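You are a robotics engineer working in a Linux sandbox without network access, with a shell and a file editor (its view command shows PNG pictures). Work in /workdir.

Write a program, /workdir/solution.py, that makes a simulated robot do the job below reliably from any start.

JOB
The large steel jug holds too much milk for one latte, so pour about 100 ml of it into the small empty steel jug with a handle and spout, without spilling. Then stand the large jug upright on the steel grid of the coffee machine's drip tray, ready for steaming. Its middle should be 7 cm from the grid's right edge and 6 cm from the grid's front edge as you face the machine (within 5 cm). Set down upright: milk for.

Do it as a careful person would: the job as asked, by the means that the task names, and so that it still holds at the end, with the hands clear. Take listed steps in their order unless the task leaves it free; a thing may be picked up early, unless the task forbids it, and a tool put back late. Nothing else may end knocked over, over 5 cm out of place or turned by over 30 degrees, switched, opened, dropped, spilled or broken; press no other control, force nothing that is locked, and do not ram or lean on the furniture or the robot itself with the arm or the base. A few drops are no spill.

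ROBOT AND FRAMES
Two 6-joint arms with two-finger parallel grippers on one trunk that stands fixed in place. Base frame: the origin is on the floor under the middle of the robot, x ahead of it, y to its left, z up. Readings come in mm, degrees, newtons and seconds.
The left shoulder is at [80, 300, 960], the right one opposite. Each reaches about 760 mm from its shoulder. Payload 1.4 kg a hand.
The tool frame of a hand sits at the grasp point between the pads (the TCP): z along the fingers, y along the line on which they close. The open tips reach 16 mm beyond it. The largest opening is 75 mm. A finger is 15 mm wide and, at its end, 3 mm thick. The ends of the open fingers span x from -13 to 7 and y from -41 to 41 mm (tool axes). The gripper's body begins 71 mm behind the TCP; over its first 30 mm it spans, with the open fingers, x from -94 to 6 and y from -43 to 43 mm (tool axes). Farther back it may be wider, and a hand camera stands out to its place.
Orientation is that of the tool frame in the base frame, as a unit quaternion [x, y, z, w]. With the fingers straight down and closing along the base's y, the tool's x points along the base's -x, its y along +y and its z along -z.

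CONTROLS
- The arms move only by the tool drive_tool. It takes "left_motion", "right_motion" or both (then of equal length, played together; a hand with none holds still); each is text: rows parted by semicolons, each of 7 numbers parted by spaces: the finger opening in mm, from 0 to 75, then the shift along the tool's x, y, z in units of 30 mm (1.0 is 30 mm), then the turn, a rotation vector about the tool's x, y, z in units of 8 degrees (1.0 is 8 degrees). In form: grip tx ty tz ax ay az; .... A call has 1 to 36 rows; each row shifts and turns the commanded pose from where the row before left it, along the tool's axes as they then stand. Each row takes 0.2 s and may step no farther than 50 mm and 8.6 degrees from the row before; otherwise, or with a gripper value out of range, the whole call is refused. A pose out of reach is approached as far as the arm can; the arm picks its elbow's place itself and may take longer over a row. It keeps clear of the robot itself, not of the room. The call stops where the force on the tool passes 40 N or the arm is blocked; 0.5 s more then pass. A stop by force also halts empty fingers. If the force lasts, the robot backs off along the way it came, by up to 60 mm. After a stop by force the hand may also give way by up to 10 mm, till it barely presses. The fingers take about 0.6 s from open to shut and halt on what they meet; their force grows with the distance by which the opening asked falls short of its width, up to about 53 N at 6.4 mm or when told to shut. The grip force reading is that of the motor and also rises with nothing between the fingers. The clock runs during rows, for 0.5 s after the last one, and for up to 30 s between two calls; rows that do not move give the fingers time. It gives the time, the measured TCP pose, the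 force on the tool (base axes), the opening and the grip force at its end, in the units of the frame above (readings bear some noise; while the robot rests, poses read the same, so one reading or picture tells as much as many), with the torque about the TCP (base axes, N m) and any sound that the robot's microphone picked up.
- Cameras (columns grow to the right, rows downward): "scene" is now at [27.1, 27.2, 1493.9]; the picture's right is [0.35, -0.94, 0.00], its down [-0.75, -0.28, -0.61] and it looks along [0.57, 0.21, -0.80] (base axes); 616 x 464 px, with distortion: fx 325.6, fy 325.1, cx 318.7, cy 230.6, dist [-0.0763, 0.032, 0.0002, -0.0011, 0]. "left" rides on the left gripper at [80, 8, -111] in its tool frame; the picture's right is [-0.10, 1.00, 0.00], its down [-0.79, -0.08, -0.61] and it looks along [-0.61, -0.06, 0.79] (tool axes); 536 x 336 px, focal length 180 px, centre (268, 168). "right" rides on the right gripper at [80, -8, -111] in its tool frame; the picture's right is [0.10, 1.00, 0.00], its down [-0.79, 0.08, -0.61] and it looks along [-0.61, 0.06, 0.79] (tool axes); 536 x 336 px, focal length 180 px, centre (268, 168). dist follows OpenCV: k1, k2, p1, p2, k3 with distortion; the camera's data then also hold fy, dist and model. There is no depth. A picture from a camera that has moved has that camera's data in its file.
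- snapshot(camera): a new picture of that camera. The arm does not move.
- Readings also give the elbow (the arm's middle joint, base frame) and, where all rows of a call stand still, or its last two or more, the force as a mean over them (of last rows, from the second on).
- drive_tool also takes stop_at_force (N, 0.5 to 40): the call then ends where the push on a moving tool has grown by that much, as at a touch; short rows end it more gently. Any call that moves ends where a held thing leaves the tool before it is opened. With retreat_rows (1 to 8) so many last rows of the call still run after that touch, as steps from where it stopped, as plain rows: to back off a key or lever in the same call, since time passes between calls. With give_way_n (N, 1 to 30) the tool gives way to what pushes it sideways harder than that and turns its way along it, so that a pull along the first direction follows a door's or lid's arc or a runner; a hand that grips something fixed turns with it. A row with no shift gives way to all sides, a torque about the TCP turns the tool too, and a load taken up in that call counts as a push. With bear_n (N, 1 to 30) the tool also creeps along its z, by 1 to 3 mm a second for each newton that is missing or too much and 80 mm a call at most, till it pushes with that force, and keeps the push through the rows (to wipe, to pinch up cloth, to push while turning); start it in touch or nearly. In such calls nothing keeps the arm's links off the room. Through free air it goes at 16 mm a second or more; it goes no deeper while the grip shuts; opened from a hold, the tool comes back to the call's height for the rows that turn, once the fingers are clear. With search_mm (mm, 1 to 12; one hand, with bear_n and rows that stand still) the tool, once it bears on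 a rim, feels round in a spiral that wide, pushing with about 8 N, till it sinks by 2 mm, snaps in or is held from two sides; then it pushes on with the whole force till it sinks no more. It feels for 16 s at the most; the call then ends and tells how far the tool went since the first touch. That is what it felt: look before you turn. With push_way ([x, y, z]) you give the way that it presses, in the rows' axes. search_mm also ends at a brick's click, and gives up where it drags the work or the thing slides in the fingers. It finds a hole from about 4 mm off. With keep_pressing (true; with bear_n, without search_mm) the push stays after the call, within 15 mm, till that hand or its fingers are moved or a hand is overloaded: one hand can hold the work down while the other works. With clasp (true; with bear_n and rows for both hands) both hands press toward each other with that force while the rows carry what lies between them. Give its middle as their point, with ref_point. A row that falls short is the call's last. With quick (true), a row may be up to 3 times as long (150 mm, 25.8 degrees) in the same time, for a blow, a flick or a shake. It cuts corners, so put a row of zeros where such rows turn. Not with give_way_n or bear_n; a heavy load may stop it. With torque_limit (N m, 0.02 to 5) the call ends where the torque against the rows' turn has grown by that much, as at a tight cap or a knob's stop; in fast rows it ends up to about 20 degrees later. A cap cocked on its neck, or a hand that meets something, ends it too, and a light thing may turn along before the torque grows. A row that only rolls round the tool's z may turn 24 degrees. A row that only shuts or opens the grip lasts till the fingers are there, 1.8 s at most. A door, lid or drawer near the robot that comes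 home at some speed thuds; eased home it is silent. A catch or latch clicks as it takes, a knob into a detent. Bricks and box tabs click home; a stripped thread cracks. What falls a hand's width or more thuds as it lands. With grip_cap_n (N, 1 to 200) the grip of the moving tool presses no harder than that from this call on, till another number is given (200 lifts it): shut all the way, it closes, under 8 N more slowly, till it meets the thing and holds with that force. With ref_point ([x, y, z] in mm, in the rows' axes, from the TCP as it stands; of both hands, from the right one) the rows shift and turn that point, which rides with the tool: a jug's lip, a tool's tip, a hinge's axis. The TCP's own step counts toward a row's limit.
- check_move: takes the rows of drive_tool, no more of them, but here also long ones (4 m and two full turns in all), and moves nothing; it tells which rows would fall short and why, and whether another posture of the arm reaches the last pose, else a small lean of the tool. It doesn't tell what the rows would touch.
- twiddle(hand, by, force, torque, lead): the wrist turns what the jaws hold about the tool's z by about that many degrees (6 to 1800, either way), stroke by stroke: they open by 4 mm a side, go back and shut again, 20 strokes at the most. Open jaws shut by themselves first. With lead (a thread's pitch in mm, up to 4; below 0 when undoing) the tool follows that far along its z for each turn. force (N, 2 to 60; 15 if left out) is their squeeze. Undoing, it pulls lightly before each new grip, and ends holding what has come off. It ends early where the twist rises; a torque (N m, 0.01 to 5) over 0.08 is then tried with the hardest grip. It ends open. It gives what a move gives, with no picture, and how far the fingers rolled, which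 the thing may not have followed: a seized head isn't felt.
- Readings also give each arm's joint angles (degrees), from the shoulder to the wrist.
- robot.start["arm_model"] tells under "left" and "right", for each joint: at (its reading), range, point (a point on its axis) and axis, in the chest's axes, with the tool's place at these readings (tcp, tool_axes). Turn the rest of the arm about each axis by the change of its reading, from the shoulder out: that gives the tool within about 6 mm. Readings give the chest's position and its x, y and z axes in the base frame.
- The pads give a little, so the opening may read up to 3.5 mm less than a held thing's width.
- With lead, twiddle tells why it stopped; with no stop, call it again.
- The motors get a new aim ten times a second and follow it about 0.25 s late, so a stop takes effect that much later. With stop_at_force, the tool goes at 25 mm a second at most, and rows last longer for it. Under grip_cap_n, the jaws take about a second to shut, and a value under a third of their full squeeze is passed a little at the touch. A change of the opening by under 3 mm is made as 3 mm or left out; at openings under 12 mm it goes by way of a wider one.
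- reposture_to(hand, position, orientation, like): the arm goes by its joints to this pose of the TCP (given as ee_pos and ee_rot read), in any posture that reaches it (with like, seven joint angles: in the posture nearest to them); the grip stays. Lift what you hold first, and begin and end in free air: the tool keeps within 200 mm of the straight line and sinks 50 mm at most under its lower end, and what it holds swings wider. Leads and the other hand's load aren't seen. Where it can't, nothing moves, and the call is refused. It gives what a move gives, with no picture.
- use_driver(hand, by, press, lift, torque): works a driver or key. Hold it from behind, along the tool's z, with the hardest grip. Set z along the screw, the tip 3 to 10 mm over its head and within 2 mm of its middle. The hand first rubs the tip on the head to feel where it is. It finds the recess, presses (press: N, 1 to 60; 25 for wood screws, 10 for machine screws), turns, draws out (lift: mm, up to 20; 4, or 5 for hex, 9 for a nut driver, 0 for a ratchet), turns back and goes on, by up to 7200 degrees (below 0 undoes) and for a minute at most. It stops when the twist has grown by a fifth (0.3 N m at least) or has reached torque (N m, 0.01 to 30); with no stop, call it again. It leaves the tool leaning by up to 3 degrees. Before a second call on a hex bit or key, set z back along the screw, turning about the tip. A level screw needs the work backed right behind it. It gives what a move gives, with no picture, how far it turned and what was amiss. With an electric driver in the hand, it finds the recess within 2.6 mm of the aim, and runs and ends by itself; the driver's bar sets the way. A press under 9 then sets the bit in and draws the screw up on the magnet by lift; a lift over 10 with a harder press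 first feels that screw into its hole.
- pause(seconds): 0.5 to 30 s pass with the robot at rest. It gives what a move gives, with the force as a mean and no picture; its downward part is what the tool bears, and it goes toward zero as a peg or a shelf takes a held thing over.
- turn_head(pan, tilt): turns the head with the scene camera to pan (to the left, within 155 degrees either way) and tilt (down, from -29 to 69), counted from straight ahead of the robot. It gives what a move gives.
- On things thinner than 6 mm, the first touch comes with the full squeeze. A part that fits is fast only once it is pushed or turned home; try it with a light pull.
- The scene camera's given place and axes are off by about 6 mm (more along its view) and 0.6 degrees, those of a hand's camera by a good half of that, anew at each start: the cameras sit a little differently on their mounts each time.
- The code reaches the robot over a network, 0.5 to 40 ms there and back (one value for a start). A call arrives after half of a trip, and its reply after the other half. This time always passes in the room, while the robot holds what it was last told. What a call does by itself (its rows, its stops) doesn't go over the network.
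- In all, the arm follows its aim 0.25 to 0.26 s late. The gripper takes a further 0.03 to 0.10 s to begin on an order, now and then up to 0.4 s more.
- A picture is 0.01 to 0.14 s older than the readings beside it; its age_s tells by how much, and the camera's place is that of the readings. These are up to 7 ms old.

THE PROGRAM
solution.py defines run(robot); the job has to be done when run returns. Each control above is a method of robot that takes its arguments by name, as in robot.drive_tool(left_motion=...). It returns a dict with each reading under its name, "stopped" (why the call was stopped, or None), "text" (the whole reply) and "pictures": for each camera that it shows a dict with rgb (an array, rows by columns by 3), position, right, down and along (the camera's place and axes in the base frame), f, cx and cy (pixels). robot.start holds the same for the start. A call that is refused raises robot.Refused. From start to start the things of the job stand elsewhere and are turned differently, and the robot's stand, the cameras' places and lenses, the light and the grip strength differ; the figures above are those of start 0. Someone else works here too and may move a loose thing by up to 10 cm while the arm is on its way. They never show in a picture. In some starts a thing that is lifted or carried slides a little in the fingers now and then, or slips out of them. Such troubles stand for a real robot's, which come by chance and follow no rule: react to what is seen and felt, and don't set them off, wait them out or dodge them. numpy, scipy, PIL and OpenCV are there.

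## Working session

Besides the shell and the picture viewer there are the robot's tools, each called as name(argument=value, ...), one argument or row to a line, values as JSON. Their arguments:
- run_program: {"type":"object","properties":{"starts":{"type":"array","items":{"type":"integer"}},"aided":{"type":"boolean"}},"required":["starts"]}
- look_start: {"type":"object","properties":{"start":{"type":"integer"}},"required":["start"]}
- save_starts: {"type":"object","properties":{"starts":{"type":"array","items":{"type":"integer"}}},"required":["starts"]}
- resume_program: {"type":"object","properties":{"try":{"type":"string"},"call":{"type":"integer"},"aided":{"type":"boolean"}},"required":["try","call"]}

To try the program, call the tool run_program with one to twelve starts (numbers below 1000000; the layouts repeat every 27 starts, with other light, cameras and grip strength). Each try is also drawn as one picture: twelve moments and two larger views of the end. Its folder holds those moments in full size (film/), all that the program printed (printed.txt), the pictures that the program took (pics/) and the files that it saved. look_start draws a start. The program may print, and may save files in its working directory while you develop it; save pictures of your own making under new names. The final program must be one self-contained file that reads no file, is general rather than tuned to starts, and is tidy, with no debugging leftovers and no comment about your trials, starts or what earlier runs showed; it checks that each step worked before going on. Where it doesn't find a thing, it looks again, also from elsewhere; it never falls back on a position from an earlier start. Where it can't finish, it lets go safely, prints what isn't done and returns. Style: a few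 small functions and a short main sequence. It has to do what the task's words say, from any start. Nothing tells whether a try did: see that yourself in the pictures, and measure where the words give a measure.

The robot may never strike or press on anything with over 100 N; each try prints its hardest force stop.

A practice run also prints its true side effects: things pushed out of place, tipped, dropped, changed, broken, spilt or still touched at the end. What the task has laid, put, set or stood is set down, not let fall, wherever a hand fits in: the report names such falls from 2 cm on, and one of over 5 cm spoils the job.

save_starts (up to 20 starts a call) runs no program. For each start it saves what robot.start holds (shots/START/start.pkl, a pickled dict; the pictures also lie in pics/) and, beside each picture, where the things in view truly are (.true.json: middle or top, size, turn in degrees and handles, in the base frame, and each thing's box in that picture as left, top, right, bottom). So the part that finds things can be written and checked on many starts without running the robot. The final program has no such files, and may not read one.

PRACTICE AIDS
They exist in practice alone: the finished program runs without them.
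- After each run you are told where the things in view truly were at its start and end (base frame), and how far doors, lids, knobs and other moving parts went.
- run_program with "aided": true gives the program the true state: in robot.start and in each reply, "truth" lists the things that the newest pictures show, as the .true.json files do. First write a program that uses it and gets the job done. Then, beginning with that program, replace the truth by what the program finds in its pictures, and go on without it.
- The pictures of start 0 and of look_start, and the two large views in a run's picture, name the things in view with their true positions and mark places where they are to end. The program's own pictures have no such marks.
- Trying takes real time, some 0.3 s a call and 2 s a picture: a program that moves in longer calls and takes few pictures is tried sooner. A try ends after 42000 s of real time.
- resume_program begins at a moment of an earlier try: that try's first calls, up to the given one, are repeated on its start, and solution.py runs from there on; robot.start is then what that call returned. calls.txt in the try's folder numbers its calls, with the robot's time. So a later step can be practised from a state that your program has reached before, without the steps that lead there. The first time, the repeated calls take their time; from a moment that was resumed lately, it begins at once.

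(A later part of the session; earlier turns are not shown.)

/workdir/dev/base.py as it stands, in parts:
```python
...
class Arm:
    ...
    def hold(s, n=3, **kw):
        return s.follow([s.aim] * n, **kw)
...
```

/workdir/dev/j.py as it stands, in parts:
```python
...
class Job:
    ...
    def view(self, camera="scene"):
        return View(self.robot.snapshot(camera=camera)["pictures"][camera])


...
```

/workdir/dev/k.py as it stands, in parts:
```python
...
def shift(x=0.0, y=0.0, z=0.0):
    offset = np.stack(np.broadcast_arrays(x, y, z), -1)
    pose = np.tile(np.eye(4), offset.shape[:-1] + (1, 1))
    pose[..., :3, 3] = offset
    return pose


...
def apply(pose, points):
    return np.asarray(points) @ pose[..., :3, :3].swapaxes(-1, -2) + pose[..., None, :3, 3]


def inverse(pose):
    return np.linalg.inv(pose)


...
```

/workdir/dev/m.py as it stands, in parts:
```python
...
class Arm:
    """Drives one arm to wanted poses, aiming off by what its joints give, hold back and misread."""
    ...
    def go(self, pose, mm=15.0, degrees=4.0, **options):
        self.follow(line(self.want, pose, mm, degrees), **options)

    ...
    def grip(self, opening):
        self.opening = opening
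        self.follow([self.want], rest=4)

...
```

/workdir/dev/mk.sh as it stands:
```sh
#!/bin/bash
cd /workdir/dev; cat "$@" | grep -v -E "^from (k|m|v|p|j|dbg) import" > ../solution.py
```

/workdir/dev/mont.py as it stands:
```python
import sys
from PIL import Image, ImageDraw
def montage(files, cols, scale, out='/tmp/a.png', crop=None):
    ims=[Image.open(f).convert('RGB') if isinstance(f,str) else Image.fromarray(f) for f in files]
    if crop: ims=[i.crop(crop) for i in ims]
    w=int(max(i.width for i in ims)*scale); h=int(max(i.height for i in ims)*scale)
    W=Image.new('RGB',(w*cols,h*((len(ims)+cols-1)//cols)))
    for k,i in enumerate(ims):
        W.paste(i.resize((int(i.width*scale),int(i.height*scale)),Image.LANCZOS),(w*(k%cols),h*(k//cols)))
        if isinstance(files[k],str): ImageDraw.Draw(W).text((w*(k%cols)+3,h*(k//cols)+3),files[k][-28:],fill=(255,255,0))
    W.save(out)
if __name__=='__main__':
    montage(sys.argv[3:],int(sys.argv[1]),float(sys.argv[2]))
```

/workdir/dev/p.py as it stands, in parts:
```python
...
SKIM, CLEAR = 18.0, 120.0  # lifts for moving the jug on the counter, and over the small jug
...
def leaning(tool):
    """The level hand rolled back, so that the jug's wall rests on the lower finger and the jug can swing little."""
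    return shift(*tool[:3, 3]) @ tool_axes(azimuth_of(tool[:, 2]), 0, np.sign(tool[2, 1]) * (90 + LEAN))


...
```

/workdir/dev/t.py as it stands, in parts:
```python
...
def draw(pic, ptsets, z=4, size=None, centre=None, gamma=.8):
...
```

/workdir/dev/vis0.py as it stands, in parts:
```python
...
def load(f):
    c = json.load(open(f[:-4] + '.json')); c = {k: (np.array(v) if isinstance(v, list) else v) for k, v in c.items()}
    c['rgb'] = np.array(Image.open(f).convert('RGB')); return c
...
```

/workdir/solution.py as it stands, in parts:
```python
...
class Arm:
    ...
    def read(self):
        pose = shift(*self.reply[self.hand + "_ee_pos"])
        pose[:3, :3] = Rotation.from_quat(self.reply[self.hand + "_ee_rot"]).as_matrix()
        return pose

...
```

View /workdir/runs/064_start106/film.png

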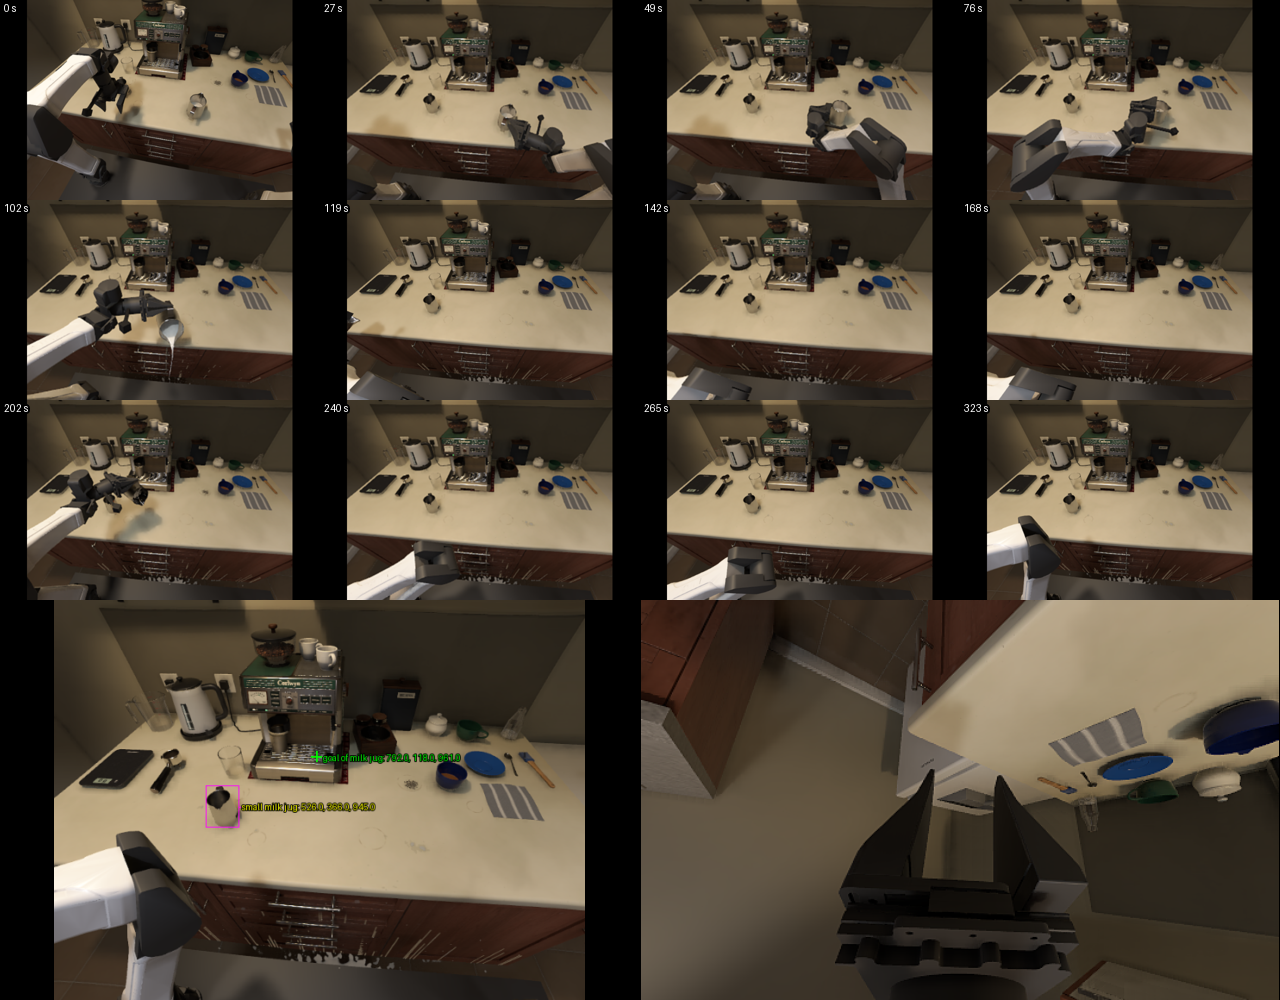

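```bash
cd /workdir/dev; python mont.py 3 1 ../runs/064_start106/film/04_102s.png ../runs/064_start106/pics/059_scene.png ../runs/064_start106/pics/040_left.png; cat > cut.py <<'E'


class Cut(Exception): pass
_gauge = gauge
def gauge(job):
    try: _gauge(job)
    except Setback as e: print('gauge:', e)
    job.view(job.hold.arm.hand)
    raise Cut
_run2 = run
def run(robot):
    try: _run2(robot)
    except Cut: pass
E
./mk.sh k.py v.py p.py m.py j.py spy.py cut.py
```

```text
(no output)
```

View /tmp/a.png

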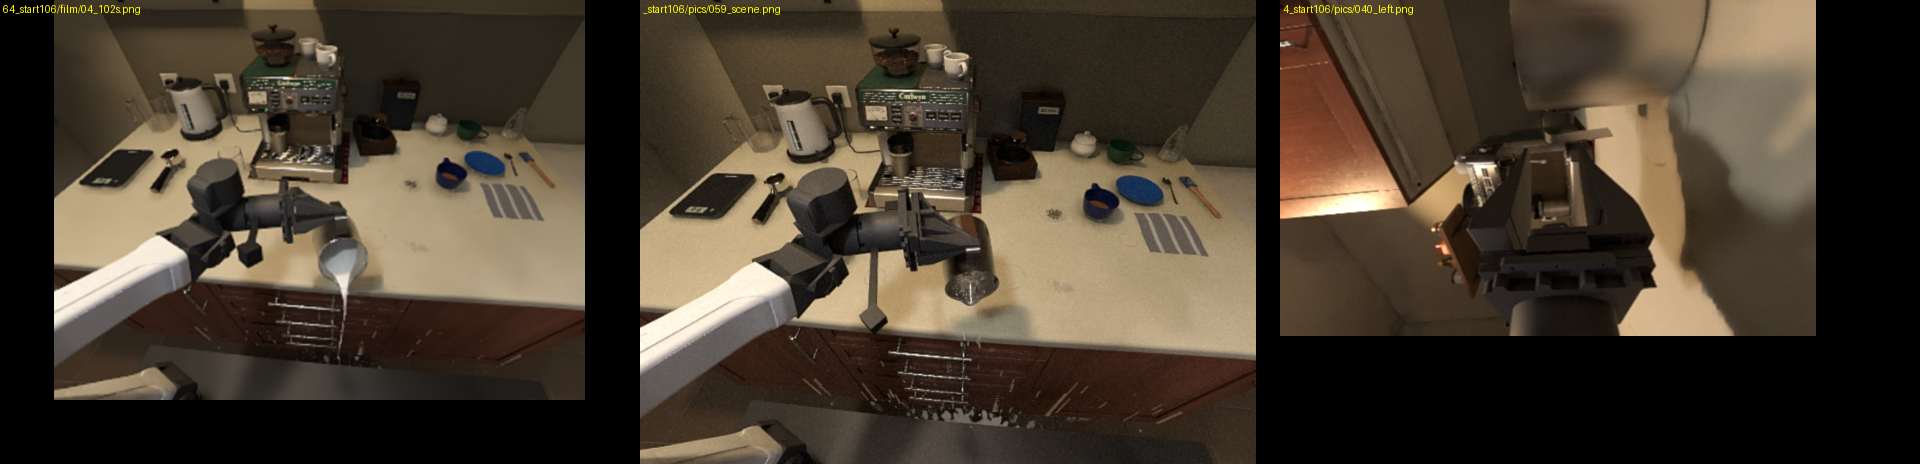

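View /workdir/runs/064_start107/film.png

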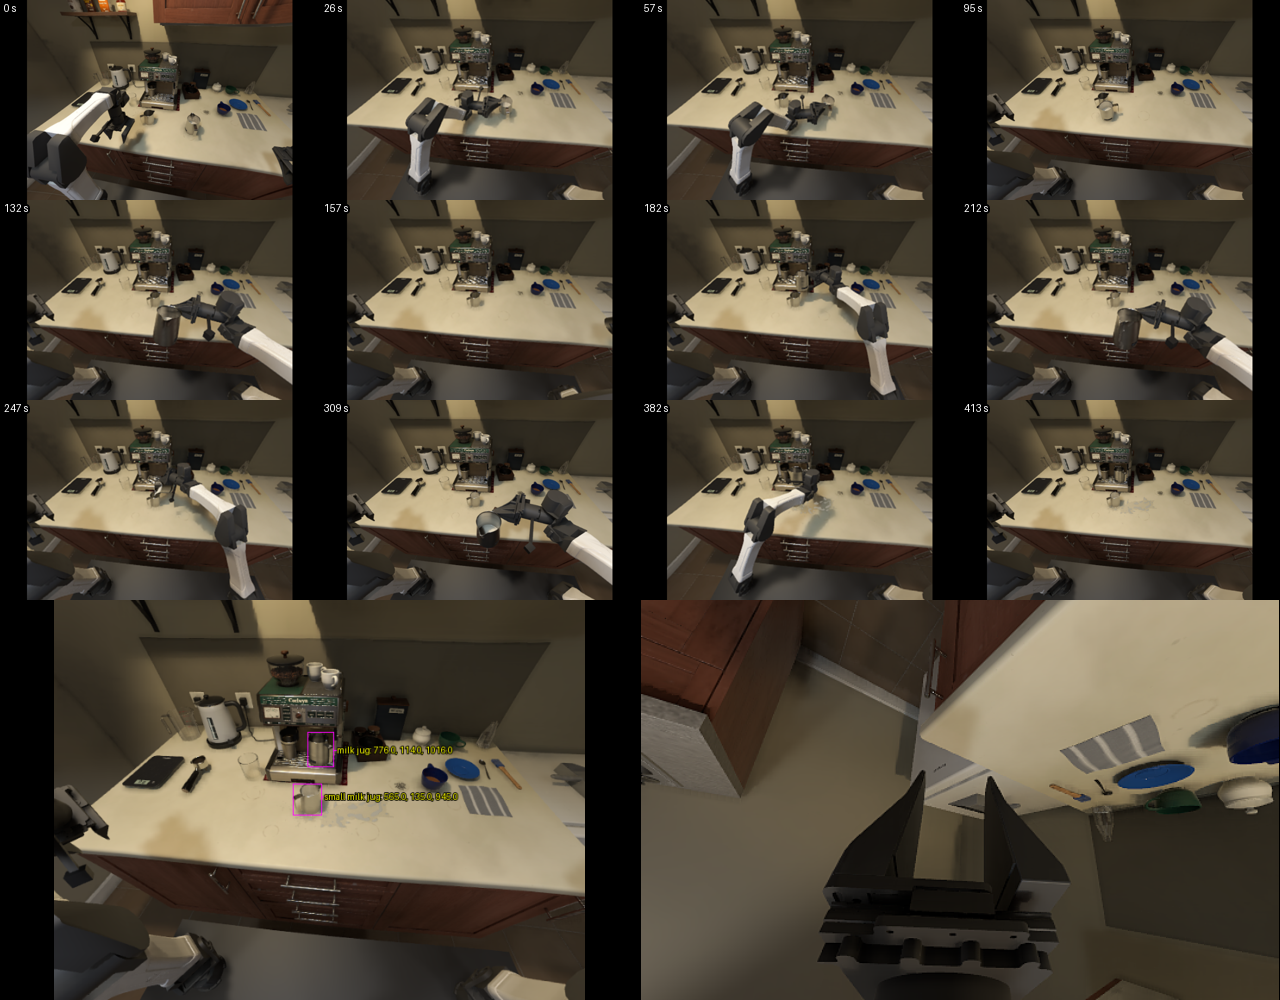

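```bash
cd /workdir/dev; cat > cut.py <<'E'


class Cut(Exception): pass
_gauge = gauge
def gauge(job):
    try: _gauge(job)
    except Setback as e:
        print('gauge:', e)
        job.view(job.hold.arm.hand)
        raise Cut
_run2 = run
def run(robot):
    try: _run2(robot)
    except Cut: pass
E
./mk.sh k.py v.py p.py m.py j.py spy.py cut.py
```

```text
(no output)
```

run_program(
  starts=[106,107],
  aided=true,
)

```text
start 106: the program ran to its end; ended at 228 s after 92 calls; force stops 0; side effects: none; picture: runs/065_start106/film.png
truly, at the start (base frame, mm): milk jug middle [437.0, -71.0, 955.0], turned 161.0 degrees; small milk jug middle [526.0, 366.0, 945.0], turned 22.0 degrees; brewing spot top [792.0, 122.0, 961.0], turned -90.0 degrees; top coffee cabinet drawer middle [555.0, 100.0, 771.0], slid to 0.0 (shut 0.0, open 475.0)
truly, at the end (base frame, mm): milk jug middle [774.0, 152.0, 1016.0], turned 113.0 degrees; small milk jug middle [526.0, 366.0, 945.0], turned 22.0 degrees; brewing spot top [792.0, 122.0, 961.0], turned -90.0 degrees
truly, parts that move: top coffee cabinet drawer slides from 0 (shut) to 475 (open) mm: 0 at the start, 0 to 0 on the way, 0 at the end; steam wand turns from 0 (shut) to 45 (open) degrees: -0 at the start, -0 to -0 on the way, -0 at the end; two-cup button slides from 0 (shut) to 2 (open) mm: -0 at the start, -0 to -0 on the way, -0 at the end; one-cup button slides from 0 (shut) to 2 (open) mm: -0 at the start, -0 to -0 on the way, -0 at the end; program button slides from 0 (shut) to 2 (open) mm: -0 at the start, -0 to -0 on the way, -0 at the end; steam dial turns from 0 (shut) to 60 (open) degrees: 0 at the start, 0 to 0 on the way, 0 at the end; second coffee cabinet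 drawer slides from 0 (shut) to 475 (open) mm: 0 at the start, 0 to 0 on the way, 0 at the end; dose dial turns from 0 (shut) to 60 (open) degrees: 60 at the start, 60 to 60 on the way, 60 at the end
Poured so far: 49 ml
Poured so far: 104 ml
Done: about 104 ml are poured, and the large jug stands on the grid.
no peek

start 107: the program ran to its end; ended at 354 s after 143 calls; force stops 0; side effects: none; picture: runs/065_start107/film.png
truly, at the start (base frame, mm): milk jug middle [514.0, -95.0, 955.0], turned -172.0 degrees; small milk jug middle [551.0, 217.0, 945.0], turned 125.0 degrees; brewing spot top [792.0, 122.0, 961.0], turned -90.0 degrees; top coffee cabinet drawer middle [555.0, 100.0, 771.0], slid to 0.0 (shut 0.0, open 475.0)
truly, at the end (base frame, mm): milk jug middle [778.0, 145.0, 1016.0], turned 108.0 degrees; small milk jug middle [551.0, 217.0, 945.0], turned 125.0 degrees
truly, parts that move: top coffee cabinet drawer slides from 0 (shut) to 475 (open) mm: 0 at the start, 0 to 0 on the way, 0 at the end; steam wand turns from 0 (shut) to 45 (open) degrees: -0 at the start, -0 to -0 on the way, -0 at the end; two-cup button slides from 0 (shut) to 2 (open) mm: -0 at the start, -0 to -0 on the way, -0 at the end; one-cup button slides from 0 (shut) to 2 (open) mm: -0 at the start, -0 to -0 on the way, -0 at the end; program button slides from 0 (shut) to 2 (open) mm: -0 at the start, -0 to -0 on the way, -0 at the end; steam dial turns from 0 (shut) to 60 (open) degrees: 0 at the start, 0 to 0 on the way, 0 at the end; dose dial turns from 0 (shut) to 60 (open) degrees: 60 at the start, 60 to 60 on the way, 60 at the end; grind button slides from 0 (shut) to 2 (open) mm: -0 at the start, -0 to -0 on the way,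 -0 at the end
Poured so far: 44 ml
Poured so far: 94 ml
Done: about 94 ml are poured, and the large jug stands on the grid.
no peek
```

```bash
cd /workdir/dev; python seq.py 065_start106 33 47 | cut -c1-170; cat seq.py
```

```text
33 82.3 l 2 42.0 [488.6, -82.5, 979.0] z [ 1.  -0.3 -0.1] y [-0.1  0.1 -1. ] F [-2.7, 3.1, 1.3] 42.0   ([489.0, -130.0, 955.0], 75.0, 0)
34 84.5 l 8 42.0 [516.0, -90.9, 981.7] z [ 1.  -0.3 -0.1] y [-0.1  0.1 -1. ] F [-3.8, 3.0, 1.3] 42.0   ([492.0, -129.0, 955.0], 70.0, 0)
35 86.2 l 5 0.00 [518.4, -91.8, 986.5] z [ 1.  -0.3 -0.1] y [-0.   0.1 -1. ] F [-2.2, 2.7, 2.1] 2.7   ([492.0, -129.0, 955.0], 69.0, 0)
36 89.7 l 15 0.00 [520.8, -90.1, 997.6] z [ 1.  -0.3 -0.1] y [-0.1  0.1 -1. ] F [-0.5, -0.2, -7.5] 2.7   ([494.0, -128.0, 963.0], 69.0, 1)
37 91.4 l 6 0.00 [518.8, -92.6, 1007.2] z [ 1.  -0.3 -0.1] y [-0.1 -0.3 -0.9] F [-0.8, 2.1, -1.6] 2.7   ([490.0, -142.0, 993.0], 69.0, 23)
38 94.2 l 11 0.00 [520.8, -93.7, 1100.7] z [ 1.  -0.3 -0.1] y [-0.2 -0.3 -0.9] F [0.1, 0.7, -7.3] 2.7   ([491.0, -145.0, 1085.0], 69.0, 23)
39 94.9 l 1 0.00 [517.3, -93.9, 1101.7] z [ 1.  -0.3 -0.1] y [-0.2 -0.3 -0.9] F [4.9, -4.3, -5.1] 2.7   ([487.0, -145.0, 1087.0], 69.0, 24)
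40 100.6 l 26 0.00 [319.4, 20.6, 1192.9] z [ 0.2 -1.  -0. ] y [-0.5 -0.1 -0.9] F [2.9, -1.4, -2.4] 2.7   ([252.0, 9.0, 1178.0], 9.0, 27)
41 103.3 l 11 0.00 [316.3, 21.2, 1192.6] z [ 0.2 -1.  -0. ] y [-0.1  0.  -1. ] F [-2.4, 0.7, -5.4] 2.7   ([263.0, 13.0, 1158.0], 9.0, 3)
42 pause {'seconds': 1.0} ([263.0, 13.0, 1158.0], 9.0, 3)
43 snapshot {'camera': 'scene'} ([263.0, 13.0, 1158.0], 9.0, 3)
>find
>milk_volume
>tip
44 107.6 l 9 0.00 [318.6, 19.0, 1191.8] z [ 0.2 -1.  -0. ] y [-0.5 -0.1 -0.9] F [3.5, -0.9, -2.2] 2.7   ([252.0, 8.0, 1177.0], 9.0, 26)
45 111.8 l 18 0.00 [497.2, 478.6, 1104.4] z [ 0.9  0.4 -0.1] y [ 0.1 -0.4 -0.9] F [-2.1, -2.4, -3.4] 2.7   ([500.0, 431.0, 1094.0], 108.0, 26)
46 114.5 l 11 0.00 [494.1, 476.0, 1102.6] z [ 0.9  0.4 -0.1] y [-0.1 -0.  -1. ] F [0.3, 0.3, -6.4] 2.7   ([492.0, 442.0, 1072.0], 106.0, 3)
47 115.4 l 2 0.00 [497.7, 472.8, 1108.8] z [ 0.9  0.3 -0.1] y [-0.1 -0.  -1. ] F [-3.4, -1.8, -4.9] 2.7   ([495.0, 440.0, 1079.0], 106.0, 2)
from t import *
import sys
L=pickle.load(open('../runs/'+sys.argv[1]+'/log.pkl','rb')); n=0; a,b=int(sys.argv[2]),int(sys.argv[3])
for e in L:
    if 'r' not in e:
        if a<=n<=b and e['call'][0]=='>' and e['call']!='>fit': print(e['call'])
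        continue
    n+=1
    if not a<=n<=b: continue
    r=e['r']
    if e['call']=='drive_tool':
        h=[k for k in e['kw'] if 'motion' in k][0][:-7]; rows=e['kw'][h+'_motion'].split(';'); T=rd(r,h)
        t=[t for t in r.get('truth',[]) if t['name']=='milk jug']
        print(n,r['clock'],h[0],len(rows),rows[-1].split()[0][:4],r[h+'_ee_pos'],'z',T[:3,2].round(2),'y',T[:3,1].round(2),'F',r[h+'_contact_force'],r[h+'_opening'],r['stopped'] or '',[(k,r[k]) for k in r if 'reach' in k or 'sound' in k] or '',(t[0]['centre'],t[0]['yaw'],t[0]['tilt']) if t else '')
    else:
        t=[t for t in r.get('truth',[]) if t['name']=='milk jug']
        print(n,e['call'],e['kw'],(t[0]['centre'],t[0]['yaw'],t[0]['tilt']) if t else '')
```

```bash
cd /workdir/dev; cat > x_w.py <<'E'
def tr(r):
    return [(t['centre'],t['yaw'],t['tilt']) for t in r.get('truth',[]) if t['name']=='milk jug']
def show(r,h='left'):
    print(r['clock'],r[h+'_ee_pos'],r[h+'_opening'],r[h+'_finger_force'],tr(r),[r[k] for k in r if 'sound' in k])
def run(robot):
    show(robot.start); robot.snapshot(camera='left'); robot.snapshot(camera='scene')
    import pickle
    L=[e for e in pickle.loads(ROWS)]
    for rows in L:
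        rows=rows.split(';')
        for i in range(0,len(rows),2):
            show(robot.drive_tool(left_motion=';'.join(rows[i:i+2])))
    robot.snapshot(camera='left')
E
python - <<'E'
import pickle
L=[e for e in pickle.load(open('../runs/065_start106/log.pkl','rb')) if 'r' in e]
rows=[L[n-1]['kw']['left_motion'] for n in (38,39,40)]
open('../solution.py','w').write('ROWS=%r\n'%pickle.dumps(rows)+open('x_w.py').read())
E
```

```text
(no output)
```

resume_program(
  try="064_start106",
  call=37,
  aided=true,
)

```text
start 106: the program ran to its end; ended at 111 s after 23 calls; force stops 0; side effects: milk jug is still touched; picture: runs/066_start106/film.png
truly, at the start (base frame, mm): milk jug middle [437.0, -71.0, 955.0], turned 161.0 degrees; small milk jug middle [526.0, 366.0, 945.0], turned 22.0 degrees; brewing spot top [792.0, 122.0, 961.0], turned -90.0 degrees; top coffee cabinet drawer middle [555.0, 100.0, 771.0], slid to 0.0 (shut 0.0, open 475.0)
truly, at the end (base frame, mm): milk jug middle [278.0, 19.0, 1133.0], turned 2.0 degrees; brewing spot top [792.0, 122.0, 961.0], turned -90.0 degrees; two-cup button middle [749.0, 74.0, 1180.0], slid to -0.0 (shut 0.0, open 2.0)
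truly, parts that move: top coffee cabinet drawer slides from 0 (shut) to 475 (open) mm: 0 at the start, 0 to 0 on the way, 0 at the end; steam wand turns from 0 (shut) to 45 (open) degrees: -0 at the start, -0 to -0 on the way, -0 at the end; two-cup button slides from 0 (shut) to 2 (open) mm: -0 at the start, -0 to -0 on the way, -0 at the end; one-cup button slides from 0 (shut) to 2 (open) mm: -0 at the start, -0 to -0 on the way, -0 at the end; program button slides from 0 (shut) to 2 (open) mm: -0 at the start, -0 to -0 on the way, -0 at the end; steam dial turns from 0 (shut) to 60 (open) degrees: 0 at the start, 0 to 0 on the way, 0 at the end; second coffee cabinet drawer slides from 0 (shut) to 475 (open) mm: 0 at the start, 0 to 0 on the way, 0 at the end; dose dial turns from 0 (shut) to 60 (open) degrees: 60 at the start, 60 to 60 on the way, 60 at the end
92.7 [520.1, -91.6, 1005.9] 2.7 53.9 [([492.0, -140.0, 991.0], 70.0, 23)] []
93.6 [520.8, -91.7, 1014.5] 2.7 53.7 [([492.0, -141.0, 998.0], 71.0, 23)] []
94.6 [522.3, -91.6, 1039.0] 16.5 53.7 [([503.0, -114.0, 983.0], 71.0, 32)] []
95.5 [522.8, -93.3, 1061.1] 16.2 54.0 [([504.0, -116.0, 1005.0], 71.0, 32)] []
96.4 [522.3, -93.6, 1077.1] 16.2 53.9 [([503.0, -117.0, 1021.0], 71.0, 32)] []
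97.3 [523.1, -91.8, 1097.0] 15.6 54.5 [([501.0, -116.0, 1040.0], 67.0, 32)] []
98.0 [522.5, -93.1, 1104.1] 15.6 54.7 [([501.0, -116.0, 1047.0], 67.0, 33)] []
98.8 [518.3, -93.2, 1108.4] 15.6 54.0 [([496.0, -117.0, 1052.0], 67.0, 32)] []
99.7 [513.1, -86.4, 1116.8] 15.6 54.7 [([487.0, -111.0, 1061.0], 62.0, 32)] []
100.6 [504.4, -80.2, 1126.9] 15.6 54.1 [([476.0, -104.0, 1071.0], 56.0, 31)] []
101.5 [492.7, -74.1, 1137.5] 15.6 54.2 [([462.0, -97.0, 1082.0], 51.0, 31)] []
102.4 [478.8, -65.9, 1144.9] 15.6 54.2 [([445.0, -87.0, 1090.0], 46.0, 31)] []
103.3 [464.1, -58.1, 1154.2] 15.6 54.2 [([429.0, -78.0, 1099.0], 41.0, 31)] []
104.3 [447.4, -49.4, 1160.8] 15.6 54.3 [([410.0, -67.0, 1106.0], 36.0, 30)] []
105.2 [430.4, -40.4, 1167.8] 15.6 53.6 [([391.0, -56.0, 1113.0], 31.0, 30)] []
106.1 [410.3, -29.6, 1172.6] 15.6 53.9 [([370.0, -43.0, 1117.0], 27.0, 30)] []
107.0 [387.8, -17.2, 1178.3] 14.4 53.9 [([346.0, -26.0, 1122.0], 17.0, 32)] []
108.0 [365.9, -5.3, 1183.8] 14.1 53.7 [([324.0, -12.0, 1127.0], 12.0, 33)] []
108.9 [343.0, 6.8, 1186.9] 14.1 53.6 [([300.0, 3.0, 1129.0], 6.0, 32)] []
109.8 [320.7, 20.9, 1191.5] 14.1 53.8 [([278.0, 19.0, 1133.0], 2.0, 32)] []
110.7 [320.7, 20.8, 1191.5] 14.1 53.9 [([278.0, 19.0, 1133.0], 2.0, 32)] []
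```

```bash
cd /workdir/dev; ls ../runs/066_start106/pics ../runs/066_start106/film | grep png | tr '\n' ' '; python - <<'E'
from t import *
fs=sorted(glob.glob('../runs/066_start106/pics/*.png'))
ims=[]
for f in fs:
    p=load(f); im=p['rgb']
    if 'left' in f: ims.append(cv2.resize((255*(im[60:260,168:368]/255)**.6).astype(np.uint8),(600,600),interpolation=cv2.INTER_CUBIC))
    else: ims.append(draw(p,[np.array([[510,-110,1000.]])],z=6,size=100,gamma=.6))
montage(ims,3,1)
E
cat x_lo.py
```

```text
00_0s.png 01_7s.png 02_27s.png 03_36s.png 04_49s.png 05_55s.png 06_76s.png 07_82s.png 08_93s.png 09_98s.png 10_109s.png 11_111s.png 050_left.png 051_scene.png 075_left.png 
LEAN, PX, PZ, REPS = @P@
GRASPS[:12] = [Grasp(hand, shift(PX / np.cos(np.radians(slant)), 0, 94) @ tool_axes(side * (slant - 90), 0, -side * 90.0) @ shift(z=PZ), True)
           for hand in SIDE for side in (1, -1) for slant in (2, 13, 24)]
def leaning(jug, lean):
    leaned = shift(53, 0, 95) @ turn(Y, -lean) @ shift(-53, 0, -95)
    return shift(z=max(0, -apply(leaned, [(-43, 0, 0)])[0, 2])) @ jug @ leaned
def _run(robot):
    job = Job(robot); survey(job); home = job.jug
    for rep in range(REPS):
      try:
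        pinch_jug(job, GRASPS[0])
        hold, arm = job.hold, job.hold.arm
        J = hold.jug
        def say(tag=''):
            t = [t for t in arm.reply.get('truth', []) if t['name'] == 'milk jug']
            print(tag, arm.reply[arm.hand + '_opening'], *(t and [*map(int, t[0]['centre']), int(t[0]['yaw']), t[0]['tilt']]), end=' |')
        say(); job.view(arm.hand)
        arm.go(shift(z=18) @ arm.at, mm=2, weight=weight_of(job.volume))
        arm.follow([hold.tools(leaning(shift(z=18) @ J, a)) for a in np.linspace(0, LEAN, 18)])
        arm.go(hold.tools(leaning(shift(z=60) @ J, LEAN)), mm=4); say()
        for o in (14, 0):
            arm.reply = job.robot.drive_tool(**{arm.hand + '_motion': f'{o} 0 0 0 0 0 0'}); say()
        job.view(arm.hand)
        arm.follow([hold.tools(leaning(shift(z=30) @ J, a)) for a in np.linspace(LEAN, 0, 12)])
        hold.find(job.view()); hold.find(job.view())
        move_over(job, home)
      except Setback as e: print(e)
      print(); survey(job)
```

View /tmp/a.png

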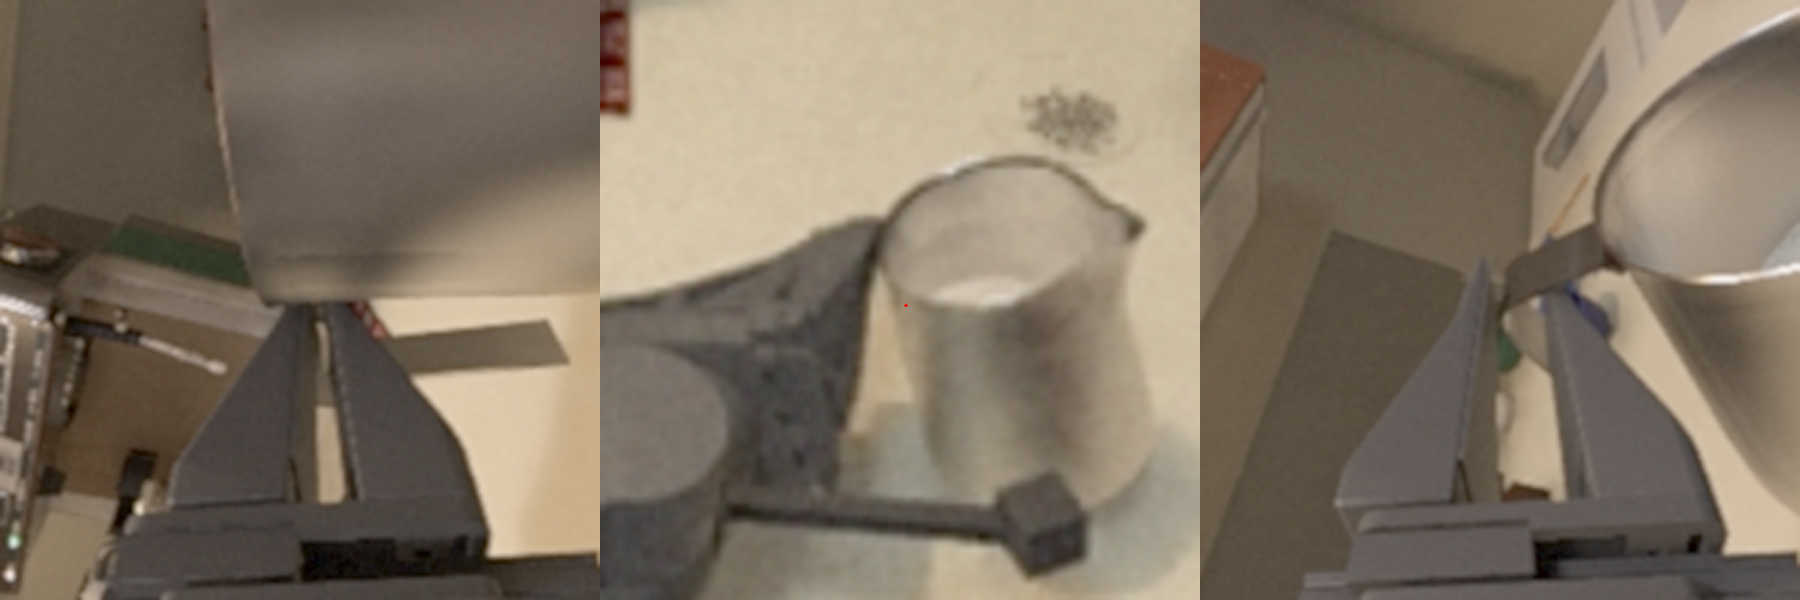

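```bash
cd /workdir/runs; for d in 04[0-6]*; do echo "$d $(grep -m1 '^LEAN, ' $d/solution.py)"; cat $d/printed.txt | cut -c1-200 | head -8; done; cd ../dev; cat sl.py | head -30; python - <<'E'
from t import *
a=load('../runs/064_start106/pics/059_scene.png')['rgb']
b=load('../runs/065_start106/pics/'+sorted(f for f in os.listdir('../runs/065_start106/pics') if 'left.png' in f)[2])['rgb']
g=lambda im,s:cv2.resize((255*(im/255)**.55).astype(np.uint8),None,fx=s,fy=s,interpolation=cv2.INTER_CUBIC)
fs=sorted(f for f in glob.glob('../runs/065_start106/pics/*scene.png'))
c=load(fs[3])['rgb']
montage([g(a[180:300,250:370],5),g(c[170:290,250:370],5),g(b[80:280,168:368],3)],3,1)
E
```

```text
040_start11 
2.9 ([468.0, -99.0, 959.0], -37.0, 1) | 2.9 ([485.0, -123.0, 978.0], -29.0, 31) | 2.9 ([485.0, -122.0, 993.0], -28.0, 31) | 2.9 ([485.0, -122.0, 1008.0], -28.0, 31) | 2.9 ([485.0, -122.0, 1023.0], -28
041_start19 
 2.7 ([561.0, 82.0, 956.0], 96.0, 1) |  2.7 ([559.0, 116.0, 983.0], 95.0, 37) | open 14.1 ([558.0, 114.0, 974.0], 88.0, 39) | open 14.1 ([558.0, 114.0, 974.0], 88.0, 39) | shut 2.7 ([558.0, 108.0, 978
041_start22 
 2.8 ([573.0, 8.0, 958.0], 63.0, 2) |  2.8 ([589.0, 44.0, 979.0], 60.0, 38) | open 14.0 ([591.0, 47.0, 974.0], 50.0, 41) | open 14.0 ([591.0, 47.0, 974.0], 50.0, 41) | shut 2.8 ([584.0, 42.0, 978.0], 
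041_start6 
 2.6 ([563.0, -61.0, 957.0], 109.0, 2) |  2.6 ([553.0, -25.0, 976.0], 108.0, 40) | open 14.2 ([555.0, -29.0, 974.0], 88.0, 44) | open 14.2 ([555.0, -29.0, 974.0], 88.0, 44) | shut 2.6 ([555.0, -39.0, 
042_start22 LEAN, PX, PZ, REPS = 35.0, 50.5, 0.0, 4
 2.8 573 7 955 65 1 | 2.8 587 39 1012 64 36 | 14.3 586 44 1003 49 42 | 2.8 578 37 1009 48 36 |
 2.8 574 13 955 62 1 | 2.8 588 46 1013 60 36 | 14.3 590 53 1004 44 45 | 2.8 579 43 1011 45 36 |
 2.8 570 13 956 63 1 | 2.8 583 46 1015 60 35 | 14.3 586 53 1007 40 46 | 2.8 573 42 1014 43 35 |
 2.8 572 9 955 60 1 | 2.8 587 43 1011 58 35 | 14.3 590 48 1004 44 42 | 2.8 579 41 1011 44 35 |
042_start6 LEAN, PX, PZ, REPS = 35.0, 50.5, 0.0, 4
 2.6 565 -62 956 107 1 | 2.6 555 -30 1009 105 38 | 14.2 567 -28 992 99 46 | 0.0 650 -26 939 21 92 |the jug has left the fingers

Traceback (most recent call last):
  File "solution.py", line 1095, in run
043_start22 
 6.7 578 8 957 76 3 | 5.5 574 14 1030 79 6 | 15.4 586 21 955 82 0 | 15.4 586 21 955 82 0 |
043_start6 
 5.9 564 -61 955 109 1 | 5.9 561 -60 1031 108 1 | 16.2 553 -74 955 116 0 | 16.2 553 -74 955 116 0 |
044_start22 LEAN, PX, PZ, REPS = -24.0, 50.5, 0.0, 4
 2.8 572 7 956 65 1 | 2.8 568 -7 1024 66 23 | 15.4 573 4 1000 66 4 | 2.8 566 -9 1028 64 23 |
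 2.8 572 14 956 68 1 | 2.8 567 0 1024 69 23 | 15.4 572 12 1000 68 2 | 2.8 565 -1 1025 65 24 |
 2.8 571 10 956 67 1 | 2.8 566 -2 1024 69 23 | 15.4 571 8 1000 71 3 | 2.8 564 -5 1027 66 23 |
 2.8 566 16 956 69 1 | 2.8 563 3 1022 69 23 | 15.4 567 14 997 69 3 | 2.8 561 1 1027 65 23 |
045_start6 LEAN, PX, PZ, REPS = -24.0, 50.5, 0.0, 4
 2.6 564 -62 956 109 1 | 2.6 569 -75 1010 109 16 | 15.5 565 -63 990 109 10 | 2.6 570 -83 1016 105 16 |
 2.6 568 -53 956 112 1 | 2.6 571 -66 1000 113 11 | 15.2 565 -55 982 112 15 | 3.0 574 -74 1003 111 12 |
 2.6 565 -59 956 104 1 | 2.6 565 -73 1006 104 15 | 15.5 562 -59 985 104 14 | 2.6 565 -83 1009 100 15 |
 2.6 563 -52 956 112 1 | 2.6 565 -64 1004 112 13 | 15.5 559 -50 985 113 16 | 2.6 565 -74 1011 106 13 |
046_start6 LEAN, PX, PZ, REPS = -12.0, 50.5, 0.0, 4
 2.6 564 -60 955 107 1 | 2.6 567 -67 1005 107 9 | 15.5 560 -51 986 102 23 | 2.6 554 -80 1014 84 10 |
the jug is out of this hand's reach

something holds the left arm back

something holds the left arm back

from t import *
import sys
for run in sys.argv[1:]:
    try: L=pickle.load(open('../runs/'+run+'/log.pkl','rb'))
    except Exception as e: print(run,'no log'); continue
    n=0; prev=None; out=[]; tin=0; pc=0
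    for e in L:
        if 'r' not in e: continue
        n+=1; r=e['r']
        if e['call']=='drive_tool':
            h=[k for k in e['kw'] if 'motion' in k][0][:-7]; rows=e['kw'][h+'_motion'].split(';'); T=rd(r,h)
            t=[t for t in r.get('truth',[]) if t['name']=='milk jug']
            if t and float(rows[-1].split()[0])==0:
                t=t[0]; az=azimuth_of(T[:3,2]); ry=(t['yaw']-az+180)%360-180
                if t['tilt']<12:
                    if prev is not None and abs((ry-prev+180)%360-180)>3.5: out.append(f"[{n} t{r['clock']:.0f} {(ry-prev+180)%360-180:+.0f} o{r[h+'_opening']} z{t['centre'][2]:.0f}]")
                    prev=ry
                tin+=r['clock']-pc
            elif float(rows[-1].split()[0])>0 and r[h+'_opening']>20 and prev is not None and h==ph: prev=None
            if float(rows[-1].split()[0])==0: ph=h
        pc=r.get('clock',pc)
    print(run,'held %.0fs'%tin,' '.join(out))
```

View /tmp/a.png

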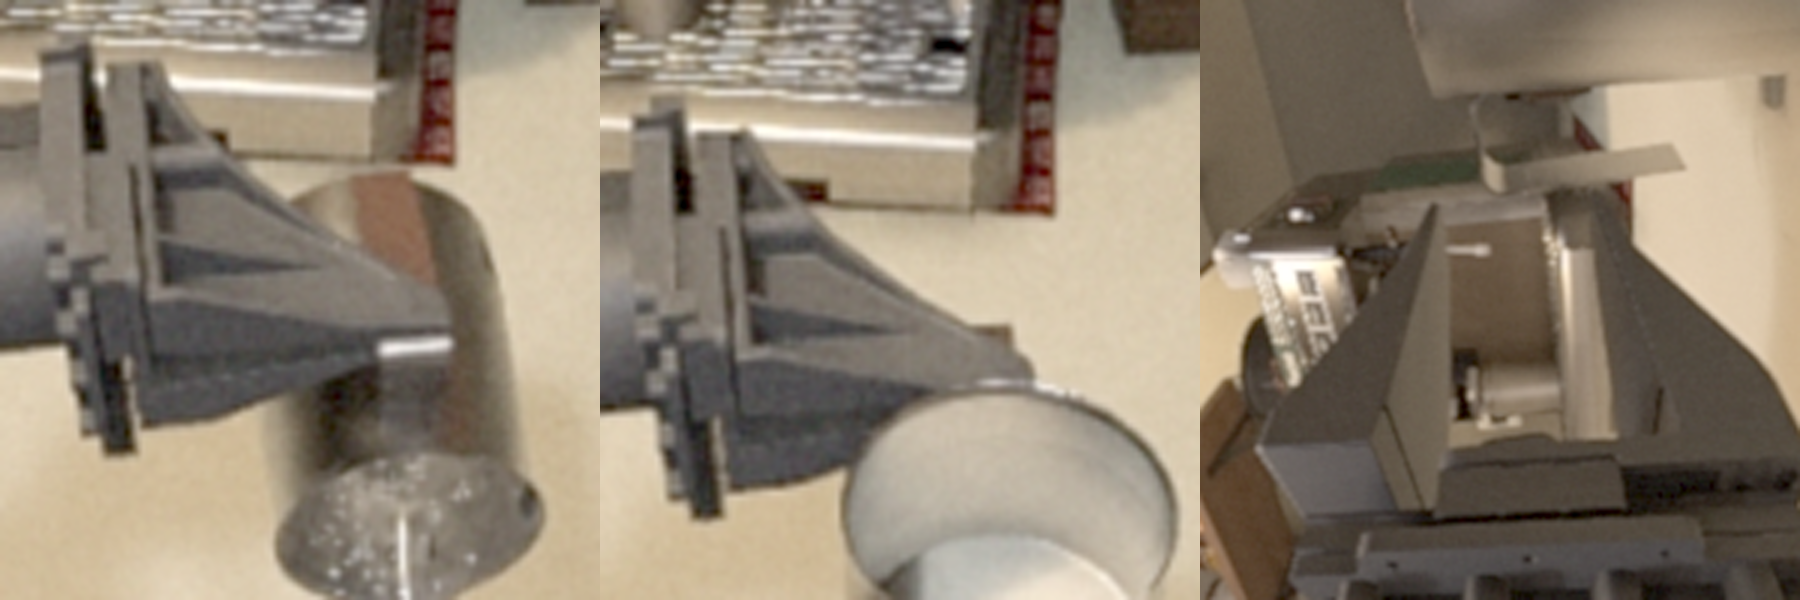

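```bash
cd /workdir/dev; cat > x_v.py <<'E'


DX, DZ, LEAN, PITCH = @P@
def run(robot):
    arm = Arm(robot, 'left')
    def say(tag=''):
        t = [t for t in arm.reply.get('truth', []) if t['name'] == 'milk jug']
        print(tag, arm.reply[arm.hand + '_opening'], *(t and [*apply(inverse(arm.read), [t[0]['centre']])[0].round().astype(int), int(t[0]['yaw']), t[0]['tilt']]), end=' |')
    arm.go(arm.want @ shift(DX, 0, 30 + DZ), mm=5); say('in')
    arm.grip(0); say('shut'); robot.snapshot(camera='left')
    arm.centre = np.array([48, 54, 0.])
    low = shift(z=SKIM) @ arm.at
    try:
        arm.go(low, mm=2, weight=4.2); say('low')
        arm.go(leaning(low), mm=10); say('lean')
        arm.go(shift(z=100) @ leaning(low), mm=10); say('UP'); robot.snapshot(camera='left')
        for g in (14, 16, 18, 20):
            if arm.askew: break
            arm.reply = robot.drive_tool(left_motion=f'{g} 0 0 0 0 0 0'); say(g)
            arm.reply = robot.drive_tool(left_motion='0 0 0 0 0 0 0'); say()
    except Setback as e: print(e)
E
cat > xv.sh <<'E'
sed "s/@P@/$1/" ${2:-x_v.py} > x_tmp.py; ./mk.sh k.py v.py p.py m.py j.py x_tmp.py
E
bash xv.sh "0, 0, 24, 0"; head -5 e[1-5].py | cut -c1-160; for d in 003_start0 004_start14 005_start0 007_start22; do echo $d; grep -n "tool_axes(" ../runs/$d/solution.py | cut -c1-160 | head -5; done
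```

```text
==> e1.py <==
def main(robot):
    L, R = Arm(robot, 'left'), Arm(robot, 'right')
    print(robot.start['truth'])
    r = L.go(pose(tool_axes(0, 50), [380, 330, 1130]))
    print(r['text'])

==> e2.py <==
def shift(x=0,y=0,z=0): return pose(np.eye(3),[x,y,z])
def jug_pose(t, off=13):
    Rz = rot(UP, t['yaw']); return pose(Rz, np.array([*t['centre'][:2], 900.0]) - off * Rz[:, 0])
def tell(robot, cams=('scene',)):
    for c in cams:

==> e3.py <==
def shift(x=0,y=0,z=0): return pose(np.eye(3),[x,y,z])
def jug_pose(t, off=13):
    Rz = rot(UP, t['yaw']); return pose(Rz, np.array([*t['centre'][:2], 900.0]) - off * Rz[:, 0])
def cam_view(J, az, p, roll, back, up, side=0):
    R = tool_axes(az, p, roll); c = J[:3, 3] + rot(UP, az) @ [-back, side, up]

==> e4.py <==
def cam_view(hand, J, az, p, roll, back, up, side=0):
    R = tool_axes(az, p, roll); c = J[:3, 3] + rot(UP, az) @ [-back, side, up]
    return pose(R, c - R @ [80, 8 * SIDE[hand], -111])
def main(robot):
    L, R = Arm(robot, 'left'), Arm(robot, 'right')

==> e5.py <==
def handle_grasp(side, slant):
    """side +1: the jug is on the tool's right"""
    return shift(51 / np.cos(np.radians(slant)), 0, 96) @ tool_axes(-side * (90 - slant), 0, -side * 90.0) @ shift(z=-2)
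def rel(A, B):
    D = inverse(A) @ B
003_start0
15:def tool_axes(azimuth, pitch, roll=0.0):
88:    r = L.go(pose(tool_axes(0, 50), [380, 330, 1130]))
93:        T = pose(tool_axes(az, p), pos); print('margin', margin('left', T))
95:    L.go(pose(tool_axes(0, 50), [380, 330, 1130]))
97:        T = pose(tool_axes(az, p), pos); print('margin', margin('right', T))
004_start14
15:def tool_axes(azimuth, pitch, roll=0.0):
97:    L.go(pose(tool_axes(0, 50), [330, 330, 1130]))
98:    G = pose(tool_axes(-90, 25), [77, -8, 72])
99:    for v in [pose(tool_axes(-90, 50), [20, 60, 170]), pose(tool_axes(-90, 45), [60, 60, 140]), pose(tool_axes(-120, 50), [70, 70, 150])]:
005_start0
15:def tool_axes(azimuth, pitch, roll=0.0):
89:    R = tool_axes(az, p, roll); c = J[:3, 3] + rot(UP, az) @ [-back, side, up]
94:    L.go(pose(tool_axes(0, 50), [330, 330, 1130]))
007_start22
45:def tool_axes(azimuth, pitch=0.0, roll=0.0):
185:        self.swing(shift(225, 535 * side, 1130) @ tool_axes(55 * side, 55))
300:    return shift(51 / np.cos(np.radians(slant)), 0, 96) @ tool_axes(-side * (90 - slant), 0, -side * 90.0) @ shift(z=-2)
```

resume_program(
  try="064_start106",
  call=33,
  aided=true,
)

```text
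start 106: the program ran to its end; ended at 96 s after 7 calls; force stops 0; side effects: milk jug is still touched; picture: runs/067_start106/film.png
truly, at the start (base frame, mm): milk jug middle [437.0, -71.0, 955.0], turned 161.0 degrees; small milk jug middle [526.0, 366.0, 945.0], turned 22.0 degrees; brewing spot top [792.0, 122.0, 961.0], turned -90.0 degrees; top coffee cabinet drawer middle [555.0, 100.0, 771.0], slid to 0.0 (shut 0.0, open 475.0)
truly, at the end (base frame, mm): milk jug middle [498.0, -127.0, 1044.0], turned 66.0 degrees; small milk jug middle [526.0, 366.0, 945.0], turned 22.0 degrees; brewing spot top [792.0, 122.0, 961.0], turned -90.0 degrees; steam wand middle [757.0, 54.0, 1097.0], turned to -0.0 degrees (shut 0.0, open 45.0); two-cup button middle [749.0, 74.0, 1180.0], slid to -0.0 (shut 0.0, open 2.0); one-cup button middle [749.0, 105.0, 1180.0], slid to -0.0 (shut 0.0, open 2.0); steam dial middle [818.0, 24.0, 1185.0], turned to 0.0 degrees (shut 0.0, open 60.0); program button middle [749.0, 136.0, 1180.0], slid to -0.0 (shut 0.0, open 2.0); dose dial middle [743.0, 181.0, 1176.0], turned to 60.0 degrees (shut 0.0, open 60.0); blue latte cup middle [747.0, -350.0, 932.0], turned 0.0 degrees; top coffee cabinet drawer middle [555.0, 100.0, 771.0], slid to 0.0 (shut 0.0, open 475.0); grind button middle [746.0, 224.0, 1168.0], slid to -0.0 (shut 0.0, open 2.0); drip tray middle [774.0, 181.0, 935.0], turned -90.0 degrees; espresso cup middle [835.0, 75.0, 1263.0], turned -150.0 degrees; power button middle [752.0, 224.0, 1192.0], slid to -0.0 (shut 0.0, open 2.0); drip grid middle [790.0, 181.0, 959.0], turned -90.0 degrees
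truly, parts that move: top coffee cabinet drawer slides from 0 (shut) to 475 (open) mm: 0 at the start, 0 to 0 on the way, 0 at the end; steam wand turns from 0 (shut) to 45 (open) degrees: -0 at the start, -0 to -0 on the way, -0 at the end; two-cup button slides from 0 (shut) to 2 (open) mm: -0 at the start, -0 to -0 on the way, -0 at the end; one-cup button slides from 0 (shut) to 2 (open) mm: -0 at the start, -0 to -0 on the way, -0 at the end; program button slides from 0 (shut) to 2 (open) mm: -0 at the start, -0 to -0 on the way, -0 at the end; steam dial turns from 0 (shut) to 60 (open) degrees: 0 at the start, 0 to 0 on the way, 0 at the end; second coffee cabinet drawer slides from 0 (shut) to 475 (open) mm: 0 at the start, 0 to 0 on the way, 0 at the end; dose dial turns from 0 (shut) to 60 (open) degrees: 60 at the start, 60 to 60 on the way, 60 at the end
in 42.0 42 23 -13 70 0 |shut 2.7 42 30 -14 70 0 |low 2.7 42 33 -14 69 2 |lean 2.7 44 34 -15 69 25 |UP 16.5 10 62 -15 66 25 |
```

```bash
cd /workdir/dev; bash xv.sh "0, 10, 24, 0"
```

```text
(no output)
```

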